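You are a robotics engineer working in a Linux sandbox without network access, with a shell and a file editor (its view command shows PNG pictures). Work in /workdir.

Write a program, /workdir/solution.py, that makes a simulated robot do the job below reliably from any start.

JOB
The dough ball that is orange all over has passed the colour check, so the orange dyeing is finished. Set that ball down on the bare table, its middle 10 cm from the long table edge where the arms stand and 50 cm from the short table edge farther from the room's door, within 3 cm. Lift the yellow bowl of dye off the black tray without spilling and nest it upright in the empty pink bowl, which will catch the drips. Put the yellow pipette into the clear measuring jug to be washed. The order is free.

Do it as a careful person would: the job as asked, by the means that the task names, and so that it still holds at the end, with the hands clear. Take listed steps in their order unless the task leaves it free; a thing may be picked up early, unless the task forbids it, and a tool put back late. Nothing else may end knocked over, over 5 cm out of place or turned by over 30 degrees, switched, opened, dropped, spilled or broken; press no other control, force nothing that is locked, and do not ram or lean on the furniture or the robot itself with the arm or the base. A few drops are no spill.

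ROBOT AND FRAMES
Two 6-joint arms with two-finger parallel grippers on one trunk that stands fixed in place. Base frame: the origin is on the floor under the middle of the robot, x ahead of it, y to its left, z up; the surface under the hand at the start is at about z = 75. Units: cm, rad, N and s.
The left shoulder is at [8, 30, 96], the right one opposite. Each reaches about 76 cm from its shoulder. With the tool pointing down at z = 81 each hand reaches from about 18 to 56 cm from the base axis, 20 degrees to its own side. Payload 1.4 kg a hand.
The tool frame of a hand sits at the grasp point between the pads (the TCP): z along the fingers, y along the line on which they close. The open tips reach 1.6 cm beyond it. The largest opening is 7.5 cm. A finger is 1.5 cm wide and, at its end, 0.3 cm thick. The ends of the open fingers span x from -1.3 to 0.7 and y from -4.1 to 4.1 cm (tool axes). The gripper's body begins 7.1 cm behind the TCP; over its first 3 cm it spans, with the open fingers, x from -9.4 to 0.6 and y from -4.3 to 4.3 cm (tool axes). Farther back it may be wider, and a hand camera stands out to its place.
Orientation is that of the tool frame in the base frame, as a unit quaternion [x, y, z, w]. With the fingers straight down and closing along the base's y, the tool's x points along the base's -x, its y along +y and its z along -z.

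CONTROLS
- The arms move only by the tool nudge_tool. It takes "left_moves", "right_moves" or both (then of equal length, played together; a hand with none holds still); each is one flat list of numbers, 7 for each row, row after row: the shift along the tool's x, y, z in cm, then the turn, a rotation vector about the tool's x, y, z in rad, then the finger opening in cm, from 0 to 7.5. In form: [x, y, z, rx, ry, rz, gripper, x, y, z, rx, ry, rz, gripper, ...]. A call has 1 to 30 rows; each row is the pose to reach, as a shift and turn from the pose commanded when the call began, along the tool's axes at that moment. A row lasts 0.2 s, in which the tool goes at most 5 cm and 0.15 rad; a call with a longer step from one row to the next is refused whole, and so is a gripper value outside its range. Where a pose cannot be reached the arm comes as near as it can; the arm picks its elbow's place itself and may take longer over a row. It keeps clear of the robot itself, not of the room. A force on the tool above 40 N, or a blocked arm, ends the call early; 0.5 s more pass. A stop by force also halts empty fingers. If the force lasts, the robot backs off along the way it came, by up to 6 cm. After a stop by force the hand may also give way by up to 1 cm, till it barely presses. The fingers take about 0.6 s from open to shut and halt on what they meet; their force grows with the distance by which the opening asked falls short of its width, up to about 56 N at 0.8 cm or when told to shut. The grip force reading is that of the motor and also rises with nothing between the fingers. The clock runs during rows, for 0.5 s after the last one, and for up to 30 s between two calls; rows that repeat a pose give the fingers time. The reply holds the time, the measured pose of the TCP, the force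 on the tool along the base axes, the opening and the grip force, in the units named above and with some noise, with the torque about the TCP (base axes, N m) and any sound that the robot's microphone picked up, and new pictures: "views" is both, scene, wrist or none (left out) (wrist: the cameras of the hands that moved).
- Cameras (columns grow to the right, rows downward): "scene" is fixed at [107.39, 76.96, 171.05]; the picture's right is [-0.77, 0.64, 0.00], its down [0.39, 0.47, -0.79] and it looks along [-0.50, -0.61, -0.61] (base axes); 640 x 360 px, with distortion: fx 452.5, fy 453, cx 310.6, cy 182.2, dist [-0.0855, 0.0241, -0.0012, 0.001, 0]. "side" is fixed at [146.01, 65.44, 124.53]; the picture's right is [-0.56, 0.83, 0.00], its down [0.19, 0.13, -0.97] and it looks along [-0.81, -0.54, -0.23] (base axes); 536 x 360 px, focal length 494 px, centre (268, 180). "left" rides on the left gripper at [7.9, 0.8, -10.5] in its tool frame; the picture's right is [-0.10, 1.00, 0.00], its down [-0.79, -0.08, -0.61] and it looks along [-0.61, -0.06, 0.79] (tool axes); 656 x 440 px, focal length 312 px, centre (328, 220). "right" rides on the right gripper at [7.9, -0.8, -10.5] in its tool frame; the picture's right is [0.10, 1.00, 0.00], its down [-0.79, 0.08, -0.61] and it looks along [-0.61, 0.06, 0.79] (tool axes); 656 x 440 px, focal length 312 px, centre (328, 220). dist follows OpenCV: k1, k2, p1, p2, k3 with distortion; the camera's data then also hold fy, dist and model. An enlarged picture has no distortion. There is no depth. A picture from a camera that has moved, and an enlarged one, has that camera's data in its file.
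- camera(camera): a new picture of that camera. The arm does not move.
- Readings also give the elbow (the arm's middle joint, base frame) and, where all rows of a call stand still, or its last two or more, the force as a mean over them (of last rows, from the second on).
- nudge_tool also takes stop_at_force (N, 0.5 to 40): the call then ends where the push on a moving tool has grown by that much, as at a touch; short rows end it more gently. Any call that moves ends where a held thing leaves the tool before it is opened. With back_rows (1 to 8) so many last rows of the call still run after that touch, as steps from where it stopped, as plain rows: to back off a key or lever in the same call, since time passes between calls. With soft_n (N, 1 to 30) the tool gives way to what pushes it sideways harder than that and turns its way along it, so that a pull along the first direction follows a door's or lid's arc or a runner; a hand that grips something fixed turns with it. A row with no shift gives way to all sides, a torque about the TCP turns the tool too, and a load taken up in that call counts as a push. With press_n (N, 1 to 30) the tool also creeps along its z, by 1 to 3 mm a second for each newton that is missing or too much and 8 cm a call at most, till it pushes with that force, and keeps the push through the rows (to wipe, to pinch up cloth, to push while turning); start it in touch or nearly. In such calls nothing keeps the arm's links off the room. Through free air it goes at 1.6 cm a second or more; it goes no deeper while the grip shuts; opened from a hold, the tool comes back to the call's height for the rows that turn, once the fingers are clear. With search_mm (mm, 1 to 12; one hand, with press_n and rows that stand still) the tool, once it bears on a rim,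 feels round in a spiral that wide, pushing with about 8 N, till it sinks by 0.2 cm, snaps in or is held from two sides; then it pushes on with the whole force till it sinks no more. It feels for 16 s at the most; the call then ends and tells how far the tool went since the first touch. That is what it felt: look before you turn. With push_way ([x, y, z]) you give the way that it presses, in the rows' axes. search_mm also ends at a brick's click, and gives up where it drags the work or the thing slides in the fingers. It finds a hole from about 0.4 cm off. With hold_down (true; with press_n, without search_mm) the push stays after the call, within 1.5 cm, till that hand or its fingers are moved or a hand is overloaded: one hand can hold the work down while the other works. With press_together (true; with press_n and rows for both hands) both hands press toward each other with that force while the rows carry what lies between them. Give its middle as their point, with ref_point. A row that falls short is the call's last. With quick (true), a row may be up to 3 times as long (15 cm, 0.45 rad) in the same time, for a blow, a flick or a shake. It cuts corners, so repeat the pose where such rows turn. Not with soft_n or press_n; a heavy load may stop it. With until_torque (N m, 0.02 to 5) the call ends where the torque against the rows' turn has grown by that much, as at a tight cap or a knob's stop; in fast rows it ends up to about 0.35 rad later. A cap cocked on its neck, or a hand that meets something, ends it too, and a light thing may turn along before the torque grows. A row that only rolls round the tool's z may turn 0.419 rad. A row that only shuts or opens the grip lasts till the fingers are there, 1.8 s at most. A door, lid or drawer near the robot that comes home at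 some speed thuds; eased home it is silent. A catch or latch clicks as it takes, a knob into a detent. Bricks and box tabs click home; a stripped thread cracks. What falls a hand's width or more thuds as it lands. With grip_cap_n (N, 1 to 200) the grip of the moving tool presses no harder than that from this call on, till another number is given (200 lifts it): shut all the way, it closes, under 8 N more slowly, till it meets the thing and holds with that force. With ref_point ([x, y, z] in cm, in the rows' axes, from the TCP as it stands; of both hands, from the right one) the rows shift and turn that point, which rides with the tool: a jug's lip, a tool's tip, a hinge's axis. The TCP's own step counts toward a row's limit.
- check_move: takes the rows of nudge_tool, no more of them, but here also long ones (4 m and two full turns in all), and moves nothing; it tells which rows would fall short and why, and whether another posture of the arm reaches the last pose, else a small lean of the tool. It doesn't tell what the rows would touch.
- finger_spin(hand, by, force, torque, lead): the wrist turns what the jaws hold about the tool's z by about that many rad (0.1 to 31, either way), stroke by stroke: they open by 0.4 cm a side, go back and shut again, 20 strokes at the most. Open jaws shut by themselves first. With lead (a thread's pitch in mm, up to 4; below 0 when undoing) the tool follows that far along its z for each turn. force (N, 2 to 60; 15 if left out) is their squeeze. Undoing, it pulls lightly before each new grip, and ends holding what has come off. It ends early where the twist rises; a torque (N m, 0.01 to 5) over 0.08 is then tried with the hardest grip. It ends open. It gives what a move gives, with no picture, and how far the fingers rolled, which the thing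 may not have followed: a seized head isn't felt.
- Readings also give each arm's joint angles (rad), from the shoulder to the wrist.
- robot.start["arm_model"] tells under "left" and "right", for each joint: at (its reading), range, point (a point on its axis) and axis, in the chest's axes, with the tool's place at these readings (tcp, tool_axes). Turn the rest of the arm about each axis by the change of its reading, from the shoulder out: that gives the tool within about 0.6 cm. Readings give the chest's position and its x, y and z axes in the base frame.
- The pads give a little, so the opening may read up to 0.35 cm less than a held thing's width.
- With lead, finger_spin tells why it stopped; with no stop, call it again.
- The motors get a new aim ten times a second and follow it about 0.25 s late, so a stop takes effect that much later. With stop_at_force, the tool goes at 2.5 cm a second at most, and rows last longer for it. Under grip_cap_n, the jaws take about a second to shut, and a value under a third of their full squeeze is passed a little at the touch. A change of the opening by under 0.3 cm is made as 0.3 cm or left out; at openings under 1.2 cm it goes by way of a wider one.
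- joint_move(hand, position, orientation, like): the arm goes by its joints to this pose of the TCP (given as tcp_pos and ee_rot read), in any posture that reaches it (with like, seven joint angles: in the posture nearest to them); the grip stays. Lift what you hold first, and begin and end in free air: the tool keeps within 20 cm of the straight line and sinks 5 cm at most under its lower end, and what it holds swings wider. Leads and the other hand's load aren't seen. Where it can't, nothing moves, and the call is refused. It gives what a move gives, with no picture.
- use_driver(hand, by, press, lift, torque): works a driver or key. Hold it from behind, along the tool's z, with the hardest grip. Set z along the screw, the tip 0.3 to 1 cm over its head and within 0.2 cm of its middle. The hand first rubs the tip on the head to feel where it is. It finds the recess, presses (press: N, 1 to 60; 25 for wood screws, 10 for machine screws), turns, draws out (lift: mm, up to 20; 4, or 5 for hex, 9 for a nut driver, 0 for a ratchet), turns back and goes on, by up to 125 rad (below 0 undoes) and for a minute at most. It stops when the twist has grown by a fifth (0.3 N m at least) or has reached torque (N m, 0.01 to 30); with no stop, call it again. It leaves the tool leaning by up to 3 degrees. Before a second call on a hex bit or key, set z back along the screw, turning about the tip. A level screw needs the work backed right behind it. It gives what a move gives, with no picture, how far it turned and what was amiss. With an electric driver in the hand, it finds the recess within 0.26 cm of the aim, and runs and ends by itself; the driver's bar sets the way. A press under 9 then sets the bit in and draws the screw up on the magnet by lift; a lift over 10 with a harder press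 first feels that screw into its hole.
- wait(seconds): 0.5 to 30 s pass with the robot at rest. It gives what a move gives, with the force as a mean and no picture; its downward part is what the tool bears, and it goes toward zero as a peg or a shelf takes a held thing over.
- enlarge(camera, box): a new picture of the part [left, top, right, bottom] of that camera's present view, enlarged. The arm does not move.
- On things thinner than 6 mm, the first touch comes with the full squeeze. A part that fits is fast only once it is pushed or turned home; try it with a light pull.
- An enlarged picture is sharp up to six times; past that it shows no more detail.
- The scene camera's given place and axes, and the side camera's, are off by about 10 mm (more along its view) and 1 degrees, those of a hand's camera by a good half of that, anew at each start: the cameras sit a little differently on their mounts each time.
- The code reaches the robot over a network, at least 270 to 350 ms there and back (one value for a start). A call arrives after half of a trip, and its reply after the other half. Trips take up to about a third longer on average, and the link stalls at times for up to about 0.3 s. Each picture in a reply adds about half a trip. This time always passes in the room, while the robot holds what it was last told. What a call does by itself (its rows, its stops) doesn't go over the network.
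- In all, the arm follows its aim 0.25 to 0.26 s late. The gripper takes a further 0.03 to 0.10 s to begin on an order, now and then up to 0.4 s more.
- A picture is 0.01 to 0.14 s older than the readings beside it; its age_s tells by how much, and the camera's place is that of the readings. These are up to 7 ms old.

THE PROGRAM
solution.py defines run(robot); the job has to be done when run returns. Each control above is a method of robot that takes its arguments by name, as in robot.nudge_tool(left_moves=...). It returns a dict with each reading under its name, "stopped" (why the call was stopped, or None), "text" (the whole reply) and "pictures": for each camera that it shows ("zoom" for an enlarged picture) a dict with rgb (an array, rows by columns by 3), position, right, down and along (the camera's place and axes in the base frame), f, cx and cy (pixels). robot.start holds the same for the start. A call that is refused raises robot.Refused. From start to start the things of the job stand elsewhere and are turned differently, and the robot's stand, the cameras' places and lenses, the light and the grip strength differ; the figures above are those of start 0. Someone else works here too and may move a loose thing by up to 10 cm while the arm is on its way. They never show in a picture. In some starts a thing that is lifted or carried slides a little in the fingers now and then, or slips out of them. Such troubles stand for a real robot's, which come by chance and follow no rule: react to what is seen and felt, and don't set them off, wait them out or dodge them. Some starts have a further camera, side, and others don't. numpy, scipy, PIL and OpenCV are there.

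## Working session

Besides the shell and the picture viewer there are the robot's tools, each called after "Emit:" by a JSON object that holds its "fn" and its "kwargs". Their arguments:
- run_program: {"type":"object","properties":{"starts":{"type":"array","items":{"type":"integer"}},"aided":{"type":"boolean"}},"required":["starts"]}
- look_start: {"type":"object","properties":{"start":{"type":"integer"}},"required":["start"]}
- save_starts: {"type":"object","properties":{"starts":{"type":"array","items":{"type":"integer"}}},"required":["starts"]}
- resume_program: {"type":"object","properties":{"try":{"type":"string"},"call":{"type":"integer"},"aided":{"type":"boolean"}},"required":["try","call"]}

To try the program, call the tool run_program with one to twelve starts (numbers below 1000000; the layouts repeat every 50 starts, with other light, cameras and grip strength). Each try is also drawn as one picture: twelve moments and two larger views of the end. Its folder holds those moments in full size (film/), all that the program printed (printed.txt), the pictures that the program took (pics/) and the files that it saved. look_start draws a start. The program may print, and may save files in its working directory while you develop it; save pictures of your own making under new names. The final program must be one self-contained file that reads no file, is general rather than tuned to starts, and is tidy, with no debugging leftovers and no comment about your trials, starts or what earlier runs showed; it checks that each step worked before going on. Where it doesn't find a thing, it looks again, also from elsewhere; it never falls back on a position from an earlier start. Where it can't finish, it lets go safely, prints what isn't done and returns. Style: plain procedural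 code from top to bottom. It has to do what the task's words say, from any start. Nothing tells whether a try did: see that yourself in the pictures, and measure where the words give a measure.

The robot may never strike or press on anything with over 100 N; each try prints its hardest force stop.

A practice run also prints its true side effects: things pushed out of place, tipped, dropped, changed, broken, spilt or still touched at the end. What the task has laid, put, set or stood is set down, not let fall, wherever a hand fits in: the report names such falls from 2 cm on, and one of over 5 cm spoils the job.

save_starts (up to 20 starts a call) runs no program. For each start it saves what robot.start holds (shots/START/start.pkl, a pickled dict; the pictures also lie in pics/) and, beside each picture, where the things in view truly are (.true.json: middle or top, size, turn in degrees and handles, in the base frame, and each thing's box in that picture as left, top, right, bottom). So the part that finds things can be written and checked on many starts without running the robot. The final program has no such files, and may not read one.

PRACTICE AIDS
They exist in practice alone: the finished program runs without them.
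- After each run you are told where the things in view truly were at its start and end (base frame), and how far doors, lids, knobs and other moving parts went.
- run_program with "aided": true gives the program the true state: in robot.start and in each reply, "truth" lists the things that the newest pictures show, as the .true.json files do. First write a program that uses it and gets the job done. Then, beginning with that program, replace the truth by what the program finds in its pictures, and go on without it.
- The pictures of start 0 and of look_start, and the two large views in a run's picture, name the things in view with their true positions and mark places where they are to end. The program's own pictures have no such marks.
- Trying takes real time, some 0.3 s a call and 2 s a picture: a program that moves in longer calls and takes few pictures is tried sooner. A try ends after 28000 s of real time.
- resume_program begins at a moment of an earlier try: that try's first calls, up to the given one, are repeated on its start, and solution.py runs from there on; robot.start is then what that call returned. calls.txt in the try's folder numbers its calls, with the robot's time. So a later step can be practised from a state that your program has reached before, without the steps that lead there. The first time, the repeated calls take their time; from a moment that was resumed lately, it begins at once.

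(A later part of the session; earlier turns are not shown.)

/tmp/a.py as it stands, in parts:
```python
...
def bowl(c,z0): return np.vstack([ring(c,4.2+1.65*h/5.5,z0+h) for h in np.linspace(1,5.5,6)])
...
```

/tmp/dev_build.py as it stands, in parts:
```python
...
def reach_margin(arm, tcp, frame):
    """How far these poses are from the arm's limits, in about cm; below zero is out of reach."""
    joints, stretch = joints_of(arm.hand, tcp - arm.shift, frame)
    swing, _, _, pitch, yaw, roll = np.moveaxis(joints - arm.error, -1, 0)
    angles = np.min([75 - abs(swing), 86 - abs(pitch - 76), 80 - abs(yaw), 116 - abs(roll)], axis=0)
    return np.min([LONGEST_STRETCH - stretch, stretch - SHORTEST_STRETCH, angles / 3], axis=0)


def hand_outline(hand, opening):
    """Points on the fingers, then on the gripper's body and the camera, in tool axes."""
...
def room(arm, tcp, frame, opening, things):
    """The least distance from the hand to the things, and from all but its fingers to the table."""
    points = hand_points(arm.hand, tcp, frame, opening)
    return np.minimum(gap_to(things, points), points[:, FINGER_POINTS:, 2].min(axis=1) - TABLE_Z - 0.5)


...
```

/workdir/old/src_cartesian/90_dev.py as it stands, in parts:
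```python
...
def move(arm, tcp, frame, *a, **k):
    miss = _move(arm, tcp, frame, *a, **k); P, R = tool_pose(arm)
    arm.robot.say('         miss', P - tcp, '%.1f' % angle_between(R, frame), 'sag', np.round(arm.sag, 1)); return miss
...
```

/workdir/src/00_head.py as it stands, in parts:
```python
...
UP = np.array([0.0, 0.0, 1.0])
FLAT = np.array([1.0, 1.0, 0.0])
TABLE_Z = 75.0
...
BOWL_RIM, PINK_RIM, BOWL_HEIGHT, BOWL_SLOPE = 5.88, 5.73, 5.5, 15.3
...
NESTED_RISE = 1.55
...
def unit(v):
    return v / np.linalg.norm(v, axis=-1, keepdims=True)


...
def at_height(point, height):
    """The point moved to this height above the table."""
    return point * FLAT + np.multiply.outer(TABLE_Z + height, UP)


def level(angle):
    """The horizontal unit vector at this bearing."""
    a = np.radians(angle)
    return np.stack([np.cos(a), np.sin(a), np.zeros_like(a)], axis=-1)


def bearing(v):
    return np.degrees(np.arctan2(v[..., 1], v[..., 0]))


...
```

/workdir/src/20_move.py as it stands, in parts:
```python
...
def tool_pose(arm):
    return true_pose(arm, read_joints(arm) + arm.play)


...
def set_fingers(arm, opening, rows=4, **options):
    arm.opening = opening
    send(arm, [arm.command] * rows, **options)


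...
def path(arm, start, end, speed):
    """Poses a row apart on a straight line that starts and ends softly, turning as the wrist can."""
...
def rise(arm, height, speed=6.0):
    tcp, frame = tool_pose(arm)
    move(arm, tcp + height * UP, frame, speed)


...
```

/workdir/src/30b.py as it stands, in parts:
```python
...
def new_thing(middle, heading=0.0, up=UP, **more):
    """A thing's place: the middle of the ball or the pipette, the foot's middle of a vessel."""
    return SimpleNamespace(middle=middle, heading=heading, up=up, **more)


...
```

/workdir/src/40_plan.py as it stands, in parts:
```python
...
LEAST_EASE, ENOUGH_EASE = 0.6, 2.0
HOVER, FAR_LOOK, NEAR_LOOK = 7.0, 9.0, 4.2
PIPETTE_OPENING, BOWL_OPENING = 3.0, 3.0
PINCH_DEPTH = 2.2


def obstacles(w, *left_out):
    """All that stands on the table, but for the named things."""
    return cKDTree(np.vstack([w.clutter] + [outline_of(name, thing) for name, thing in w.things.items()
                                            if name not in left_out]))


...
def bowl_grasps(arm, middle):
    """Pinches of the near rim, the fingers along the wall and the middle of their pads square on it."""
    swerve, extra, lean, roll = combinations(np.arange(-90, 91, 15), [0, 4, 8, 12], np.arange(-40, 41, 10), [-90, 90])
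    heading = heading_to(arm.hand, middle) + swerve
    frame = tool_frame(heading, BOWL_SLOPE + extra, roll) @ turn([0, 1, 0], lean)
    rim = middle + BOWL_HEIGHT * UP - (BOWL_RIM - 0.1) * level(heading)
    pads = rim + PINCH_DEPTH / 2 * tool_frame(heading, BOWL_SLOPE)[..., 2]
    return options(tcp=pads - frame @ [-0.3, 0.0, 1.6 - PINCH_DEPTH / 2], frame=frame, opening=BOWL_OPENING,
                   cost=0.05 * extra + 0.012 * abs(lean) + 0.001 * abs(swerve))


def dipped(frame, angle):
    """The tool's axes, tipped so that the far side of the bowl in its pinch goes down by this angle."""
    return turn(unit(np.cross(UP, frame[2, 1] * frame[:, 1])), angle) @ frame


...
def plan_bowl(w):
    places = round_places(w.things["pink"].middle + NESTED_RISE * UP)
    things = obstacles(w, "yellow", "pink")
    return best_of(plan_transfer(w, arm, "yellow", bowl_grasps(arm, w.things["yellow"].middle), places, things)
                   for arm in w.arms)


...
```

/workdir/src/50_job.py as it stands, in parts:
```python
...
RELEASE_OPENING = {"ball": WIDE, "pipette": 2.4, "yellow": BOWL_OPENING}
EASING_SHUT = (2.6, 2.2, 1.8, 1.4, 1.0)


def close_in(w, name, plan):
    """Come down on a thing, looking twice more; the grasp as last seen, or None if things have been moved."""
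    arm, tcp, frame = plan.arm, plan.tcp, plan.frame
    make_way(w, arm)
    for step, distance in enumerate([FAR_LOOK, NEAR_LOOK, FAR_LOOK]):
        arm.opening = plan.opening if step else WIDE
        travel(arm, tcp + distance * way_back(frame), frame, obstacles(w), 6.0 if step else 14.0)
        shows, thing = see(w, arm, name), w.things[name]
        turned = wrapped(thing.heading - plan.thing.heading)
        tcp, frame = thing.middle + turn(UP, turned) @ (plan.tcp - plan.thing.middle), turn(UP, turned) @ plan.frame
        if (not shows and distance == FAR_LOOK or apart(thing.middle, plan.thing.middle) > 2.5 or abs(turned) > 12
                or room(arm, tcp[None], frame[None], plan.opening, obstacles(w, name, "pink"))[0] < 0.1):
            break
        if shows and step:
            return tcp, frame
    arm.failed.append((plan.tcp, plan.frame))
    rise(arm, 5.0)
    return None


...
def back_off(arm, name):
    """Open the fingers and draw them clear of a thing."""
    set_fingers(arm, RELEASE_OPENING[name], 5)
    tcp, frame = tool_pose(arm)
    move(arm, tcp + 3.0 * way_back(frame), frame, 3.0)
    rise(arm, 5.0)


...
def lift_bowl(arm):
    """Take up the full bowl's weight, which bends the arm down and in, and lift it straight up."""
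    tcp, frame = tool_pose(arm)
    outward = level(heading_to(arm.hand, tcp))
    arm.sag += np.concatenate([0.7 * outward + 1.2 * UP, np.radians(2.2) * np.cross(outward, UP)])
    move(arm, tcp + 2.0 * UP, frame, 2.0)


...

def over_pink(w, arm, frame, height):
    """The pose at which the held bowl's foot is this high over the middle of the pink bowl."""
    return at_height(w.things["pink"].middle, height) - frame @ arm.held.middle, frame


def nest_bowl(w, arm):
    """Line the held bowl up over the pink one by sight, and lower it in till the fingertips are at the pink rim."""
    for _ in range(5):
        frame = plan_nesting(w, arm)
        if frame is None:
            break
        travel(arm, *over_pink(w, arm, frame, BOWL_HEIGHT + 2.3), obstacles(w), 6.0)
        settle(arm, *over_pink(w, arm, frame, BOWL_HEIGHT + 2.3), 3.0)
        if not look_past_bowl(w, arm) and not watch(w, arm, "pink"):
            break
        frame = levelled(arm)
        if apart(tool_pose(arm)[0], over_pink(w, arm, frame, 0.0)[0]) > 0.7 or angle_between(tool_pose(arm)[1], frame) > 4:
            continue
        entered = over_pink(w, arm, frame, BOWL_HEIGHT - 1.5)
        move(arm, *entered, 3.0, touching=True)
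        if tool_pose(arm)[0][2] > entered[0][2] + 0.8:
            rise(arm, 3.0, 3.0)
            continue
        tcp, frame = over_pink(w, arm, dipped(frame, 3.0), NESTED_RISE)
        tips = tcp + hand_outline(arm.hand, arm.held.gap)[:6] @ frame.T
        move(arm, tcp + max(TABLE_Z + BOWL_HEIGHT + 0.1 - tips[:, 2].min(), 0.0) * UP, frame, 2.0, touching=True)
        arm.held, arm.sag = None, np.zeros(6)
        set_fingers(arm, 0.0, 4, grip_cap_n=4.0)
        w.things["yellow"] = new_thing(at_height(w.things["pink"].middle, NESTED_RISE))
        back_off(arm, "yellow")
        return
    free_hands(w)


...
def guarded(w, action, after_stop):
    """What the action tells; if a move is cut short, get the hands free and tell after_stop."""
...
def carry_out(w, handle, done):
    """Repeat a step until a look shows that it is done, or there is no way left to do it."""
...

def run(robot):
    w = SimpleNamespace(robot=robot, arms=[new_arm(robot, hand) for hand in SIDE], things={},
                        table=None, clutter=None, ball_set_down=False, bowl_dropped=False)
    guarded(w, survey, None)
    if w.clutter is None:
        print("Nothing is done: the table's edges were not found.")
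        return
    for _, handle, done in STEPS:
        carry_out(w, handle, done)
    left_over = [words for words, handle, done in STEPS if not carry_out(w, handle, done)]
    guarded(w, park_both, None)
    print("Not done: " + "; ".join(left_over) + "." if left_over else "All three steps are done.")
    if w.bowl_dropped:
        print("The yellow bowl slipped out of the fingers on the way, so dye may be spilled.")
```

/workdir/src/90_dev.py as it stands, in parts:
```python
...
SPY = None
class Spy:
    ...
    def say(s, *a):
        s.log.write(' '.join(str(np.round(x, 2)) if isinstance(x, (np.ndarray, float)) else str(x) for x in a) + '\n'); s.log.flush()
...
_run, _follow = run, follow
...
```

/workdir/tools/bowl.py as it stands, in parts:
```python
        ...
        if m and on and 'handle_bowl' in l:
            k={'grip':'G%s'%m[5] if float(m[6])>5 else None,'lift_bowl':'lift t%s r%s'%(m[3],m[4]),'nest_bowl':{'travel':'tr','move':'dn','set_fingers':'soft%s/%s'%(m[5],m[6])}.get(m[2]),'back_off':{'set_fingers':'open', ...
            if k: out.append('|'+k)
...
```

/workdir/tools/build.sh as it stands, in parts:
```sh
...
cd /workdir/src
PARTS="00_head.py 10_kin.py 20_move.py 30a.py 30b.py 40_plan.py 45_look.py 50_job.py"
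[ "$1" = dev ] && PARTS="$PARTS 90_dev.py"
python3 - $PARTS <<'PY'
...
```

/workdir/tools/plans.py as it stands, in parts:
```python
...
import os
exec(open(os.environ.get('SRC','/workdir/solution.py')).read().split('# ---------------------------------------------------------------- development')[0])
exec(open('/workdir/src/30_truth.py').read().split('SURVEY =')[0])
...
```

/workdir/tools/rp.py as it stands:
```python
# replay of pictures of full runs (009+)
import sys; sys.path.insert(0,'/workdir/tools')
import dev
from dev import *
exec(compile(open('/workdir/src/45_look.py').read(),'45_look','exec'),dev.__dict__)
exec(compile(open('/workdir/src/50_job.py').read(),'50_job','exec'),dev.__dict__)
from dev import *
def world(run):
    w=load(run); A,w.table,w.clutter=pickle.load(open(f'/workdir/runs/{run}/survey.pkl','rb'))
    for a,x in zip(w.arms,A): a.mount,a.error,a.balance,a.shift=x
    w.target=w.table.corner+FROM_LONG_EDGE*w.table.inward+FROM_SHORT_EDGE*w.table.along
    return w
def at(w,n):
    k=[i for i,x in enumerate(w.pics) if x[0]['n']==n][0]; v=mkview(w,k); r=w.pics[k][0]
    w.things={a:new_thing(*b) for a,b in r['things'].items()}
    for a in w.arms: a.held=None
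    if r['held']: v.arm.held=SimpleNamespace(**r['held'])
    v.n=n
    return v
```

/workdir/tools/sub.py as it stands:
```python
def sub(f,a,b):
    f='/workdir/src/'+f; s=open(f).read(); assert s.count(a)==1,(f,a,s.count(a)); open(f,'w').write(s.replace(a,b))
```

```bash
cd /workdir; cp -r src old/src_016; python3 - <<'E'
import sys; sys.path.insert(0,'tools')
from sub import sub
sub('40_plan.py','''HOVER, FAR_LOOK, NEAR_LOOK = 7.0, 9.0, 4.2
PIPETTE_OPENING, BOWL_OPENING = 3.0, 3.0
PINCH_DEPTH = 2.2
''','''HOVER, FAR_LOOK = 7.0, 9.0
NEAR_LOOK = {"ball": 4.2, "pipette": 4.2, "yellow": 5.6}
PIPETTE_OPENING, BOWL_OPENING = 3.0, 3.0
PINCH_DEPTH = 3.7
''')
sub('40_plan.py','(BOWL_RIM - 0.1) * level(heading)','(BOWL_RIM - 0.2) * level(heading)')
sub('40_plan.py','"""Pinches of the near rim,','"""Deep pinches of the near rim,')
sub('50_job.py','[FAR_LOOK, NEAR_LOOK, FAR_LOOK]','[FAR_LOOK, NEAR_LOOK[name], FAR_LOOK]')
sub('50_job.py','    move(arm, tcp + 2.0 * UP, frame, 2.0)\n','    move(arm, tcp + 3.0 * UP, frame, 3.0)\n')
sub('50_job.py','''def over_pink(w, arm, frame, height):
    """The pose at which the held bowl's foot is this high over the middle of the pink bowl."""
    return at_height(w.things["pink"].middle, height) - frame @ arm.held.middle, frame
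''','''def over_pink(w, arm, frame, height):
    """The pose at which the held bowl, its foot this high, and the outer finger are centred over the pink bowl."""
    inward = unit(arm.held.middle[1] * frame[:, 1] * FLAT)
    return at_height(w.things["pink"].middle + FINGER_ROOM / 2 * inward, height) - frame @ arm.held.middle, frame


def let_bowl_in(w, arm, frame):
    """Lower the bowl till the outer finger bears on the pink one, loosen the pinch, and draw out along the wall."""
    tips = (hand_outline(arm.hand, arm.held.gap)[:6] - arm.held.middle) @ frame.T
    height = np.clip(BOWL_HEIGHT - tips[:, 2].min(), NESTED_RISE, NESTED_RISE + WEDGED_RISE)
    move(arm, *over_pink(w, arm, frame, height), 2.0, touching=True)
    arm.held, arm.sag = None, np.zeros(6)
    w.things["yellow"] = new_thing(at_height(w.things["pink"].middle, NESTED_RISE))
    set_fingers(arm, 0.0, 4, grip_cap_n=4.0)
    set_fingers(arm, 1.3)
    tcp, frame = tool_pose(arm)
    for out in (1.0, 2.0, 4.5):
        move(arm, tcp + out * unit(UP - frame[2, 1] * frame[:, 1]), frame, 2.0, touching=True)
    rise(arm, 5.0)
''')
sub('50_job.py','''        entered = over_pink(w, arm, frame, BOWL_HEIGHT - 1.5)''','''        entered = over_pink(w, arm, frame, BOWL_HEIGHT - 1.2)''')
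sub('50_job.py','''        tcp, frame = over_pink(w, arm, dipped(frame, 3.0), NESTED_RISE)
        tips = tcp + hand_outline(arm.hand, arm.held.gap)[:6] @ frame.T
        move(arm, tcp + max(TABLE_Z + BOWL_HEIGHT + 0.1 - tips[:, 2].min(), 0.0) * UP, frame, 2.0, touching=True)
        arm.held, arm.sag = None, np.zeros(6)
        set_fingers(arm, 0.0, 4, grip_cap_n=4.0)
        w.things["yellow"] = new_thing(at_height(w.things["pink"].middle, NESTED_RISE))
        back_off(arm, "yellow")
        return
''','''        let_bowl_in(w, arm, frame)
        return
''')
sub('50_job.py','''"""Line the held bowl up over the pink one by sight, and lower it in till the fingertips are at the pink rim."""''','''"""Line the held bowl up over the pink one by sight, and lower it in."""''')
sub('50_job.py','EASING_SHUT = (2.6, 2.2, 1.8, 1.4, 1.0)\n','EASING_SHUT = (2.6, 2.2, 1.8, 1.4, 1.0)\nFINGER_ROOM, WEDGED_RISE = 0.6, 0.8\n')
sub('90_dev.py','''def run(robot):
    global SPY
    np.set_printoptions(suppress=True); SPY = Spy(robot)
    try: _run(SPY)
''','''def _checkpoint(name):
    f = globals()[name]
    def g(w, *a):
        keep = w.robot
        w.robot = None
        for arm in w.arms: arm.robot = None
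        start = {k: v for k, v in keep.start.items() if k != 'pictures'}
        start['pictures'] = {c: {k: v for k, v in p.items() if k != 'rgb'} for c, p in keep.start['pictures'].items()}
        pickle.dump((w, a, start, SPY.n), open('cp_%s_%d.pkl' % (name, SPY.n), 'wb'))
        w.robot = keep
        for arm in w.arms: arm.robot = keep
        return f(w, *a)
    globals()[name] = g
for _n in ('let_bowl_in', 'nest_bowl', 'handle_bowl', 'handle_ball', 'handle_pipette'): _checkpoint(_n)
STEPS = [(a, globals()[b.__name__], c) for a, b, c in STEPS]
STATE = None
def run(robot):
    global SPY
    np.set_printoptions(suppress=True); SPY = Spy(robot)
    try:
        if not STATE: return _run(SPY)
        import base64
        w, a, SPY.start, SPY.n = pickle.loads(base64.b64decode(STATE[1])); w.robot = SPY; SPY.w = w
        for arm in w.arms: arm.robot = SPY
        SPY.say('   PLAN_BOWL resumed')
        guarded(w, lambda w: globals()[STATE[0]](w, *a), None)
        if STATE[2]:
            for words, handle, done in STEPS: print(words, not carry_out(w, handle, done))
''')
E
cat > tools/resume.py <<'E'
# usage: resume.py RUN checkpoint-name [finish] ; builds solution.py that goes on from that checkpoint
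import sys,glob,base64,os,re
os.system('/workdir/tools/build.sh dev >/dev/null')
f=sorted(glob.glob('/workdir/runs/%s/cp_%s_*.pkl'%(sys.argv[1],sys.argv[2])),key=lambda s:int(re.findall(r'\d+',s)[-1]))[0]
s=open('/workdir/solution.py').read().replace('STATE = None','STATE = (%r, %r, %r)'%(sys.argv[2],base64.b64encode(open(f,'rb').read()),len(sys.argv)>3))
open('/workdir/solution.py','w').write(s); print(sys.argv[1],'call',re.findall(r'\d+',f)[-1])
E
sed -i "s/'rise':'up'}/'let_bowl_in':{'move':'mv','set_fingers':'f%s'%m[5]}.get(m[2]),'rise':'up'}/" tools/bowl.py
tools/build.sh dev; cat tools/plans.py | head -30
```

```text
1563 ../solution.py
import sys,time; sys.path.insert(0,'/workdir/tools')
import lib, numpy as np
np.set_printoptions(precision=1,suppress=True,linewidth=200)
import os
exec(open(os.environ.get('SRC','/workdir/solution.py')).read().split('# ---------------------------------------------------------------- development')[0])
exec(open('/workdir/src/30_truth.py').read().split('SURVEY =')[0])
def world(s):
    st=lib.start(s); robot=SimpleNamespace(start=st)
    w=SimpleNamespace(arms=[new_arm(robot,h) for h in SIDE],things={})
    T=[]
    for c in ('scene','left','right'): T+=lib.truth(s,c)
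    true_world(w,T); w.table=SimpleNamespace(corner=w.corner,inward=w.inward,along=w.along); return w
def tl(F): return round(np.degrees(np.arccos(min(1,-F[2,2]))))
if __name__=='__main__':
  for s in map(int,sys.argv[1:]):
    w=world(s); t=time.time()
    if len(w.things)<5: print(s,'missing',list(w.things)); continue
    p=w.things['pipette']; out=f'{s} off {w.corner[:2]-[40,-72]} pip {p.middle[:2]} {p.heading:.0f}: '
    pl=plan_washing(w,w.arms[1])
    if not pl:
        r=plan_relaying(w,w.arms[1])
        if r:
            out+=f'relay {r.arm.hand[0]} t{tl(r.frame)} {r.place[:2]} {wrapped(p.heading+r.turn):.0f} s{r.score:.1f} '
            w.things['pipette']=SimpleNamespace(middle=r.place,heading=p.heading+r.turn); pl=plan_washing(w,w.arms[1])
        else: out+='NO RELAY '
    if pl:
        i=plan_insertion(w,pl.arm,pl.end,pl.axis); low=i.inside[0]+i.inside[1]@pl.end
        out+=f'wash t{tl(pl.frame)} in t{tl(i.inside[1])}/{tl(i.above[1])} low{low-w.things["jug"].middle} s{i.score:.1f}'
    else: out+='NO WASH'
    out+=f' ({time.time()-t:.1f}s)'; t=time.time(); del w.things['pipette']
```

```bash
cd /workdir; cat > tools/t_bowlplan.py <<'E'
import sys,glob; sys.path.insert(0,'/workdir/tools')
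from rp import *
seen=set()
for d in sorted(glob.glob('/workdir/runs/01[356]_*')):
    run=d.split('/')[-1]
    if run.split('start')[1] in seen: continue
    seen.add(run.split('start')[1])
    w=world(run); n=[x[0]['n'] for x in w.pics if 'handle_bowl>close_in' in x[0]['chain']][0]; at(w,n)
    p=plan_bowl(w); y=w.things['yellow'].middle
    if p is None: print(run,'NONE'); continue
    F=p.frame; out=-np.sign(F[:,1]@(y-p.tcp))*F[:,1]
    print(run,y[:2].round(),p.arm.hand,'score %.2f'%p.score,'tilt %.0f'%np.degrees(np.arccos(-F[2,2])),'wall %.0f'%np.degrees(np.arcsin(abs(F[2,1]))),'at %.0f'%bearing(out),'turn',p.turn,'room %.1f'%room(p.arm,p.tcp[None],F[None],3.0,obstacles(w,'yellow','pink'))[0],'reach %.1f'%reach_margin(p.arm,p.tcp,F))
E
python3 tools/t_bowlplan.py
```

```text
013_start14 [61.  9.] left score 1.85 tilt 18 wall 15 at 129 turn 0.0 room 2.5 reach 4.1
013_start15 [66. 14.] left score 1.59 tilt 33 wall 15 at 120 turn 0.0 room 2.9 reach 3.7
013_start17 [66.  4.] left score 1.48 tilt 42 wall 15 at 111 turn 0.0 room 2.6 reach 4.3
013_start18 [71.  9.] left score 0.67 tilt 45 wall 23 at 117 turn 0.0 room 1.6 reach 2.5
013_start19 [61.  9.] left score 1.85 tilt 18 wall 15 at 129 turn 0.0 room 2.5 reach 4.6
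013_start22 [71.  9.] left score 1.31 tilt 42 wall 15 at 117 turn 0.0 room 2.3 reach 2.2
013_start25 [71. 14.] left score 1.46 tilt 42 wall 15 at 106 turn 0.0 room 2.3 reach 2.5
013_start30 [71. 14.] left score 1.48 tilt 42 wall 15 at 121 turn 0.0 room 2.2 reach 4.0
013_start34 [71. 14.] left score 1.48 tilt 42 wall 15 at 121 turn 0.0 room 2.0 reach 4.1
013_start5 [66.  4.] left score 1.48 tilt 42 wall 15 at 111 turn 0.0 room 2.4 reach 3.5
013_start6 [71.  9.] left score 1.21 tilt 44 wall 19 at 117 turn 0.0 room 1.9 reach 2.5
013_start7 [71.  9.] left score 1.27 tilt 44 wall 19 at 117 turn 0.0 room 2.1 reach 2.2
015_start20 [66.  9.] left score 1.59 tilt 33 wall 15 at 116 turn 0.0 room 3.0 reach 3.6
015_start21 [66. 14.] left score 1.59 tilt 33 wall 15 at 120 turn 0.0 room 2.7 reach 3.4
015_start23 [66.  9.] left score 1.59 tilt 33 wall 15 at 116 turn 0.0 room 3.0 reach 3.8
015_start24 [66.  4.] left score 1.48 tilt 42 wall 15 at 111 turn 0.0 room 2.7 reach 4.2
015_start27 [61.  4.] left score 1.79 tilt 18 wall 15 at 139 turn 0.0 room 1.9 reach 3.9
015_start28 [66.  9.] left score 1.59 tilt 33 wall 15 at 115 turn 0.0 room 3.1 reach 4.3
015_start29 [61. 14.] left score 1.85 tilt 15 wall 15 at 134 turn 0.0 room 1.9 reach 3.4
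016_start31 [66. 14.] left score 1.62 tilt 25 wall 15 at 135 turn 0.0 room 1.9 reach 3.1
016_start32 [61.  9.] left score 1.85 tilt 18 wall 15 at 129 turn 0.0 room 2.6 reach 3.1
016_start33 [66.  9.] left score 1.48 tilt 42 wall 15 at 116 turn 0.0 room 2.5 reach 4.9
016_start35 [66.  4.] left score 1.54 tilt 33 wall 15 at 126 turn 0.0 room 2.2 reach 2.5
016_start36 [61.  9.] left score 1.85 tilt 18 wall 15 at 129 turn 0.0 room 2.4 reach 3.0
016_start37 [61.  9.] left score 1.73 tilt 25 wall 15 at 129 turn 0.0 room 2.3 reach 4.5
016_start38 [66.  9.] left score 1.59 tilt 33 wall 15 at 116 turn 0.0 room 3.1 reach 2.7
```

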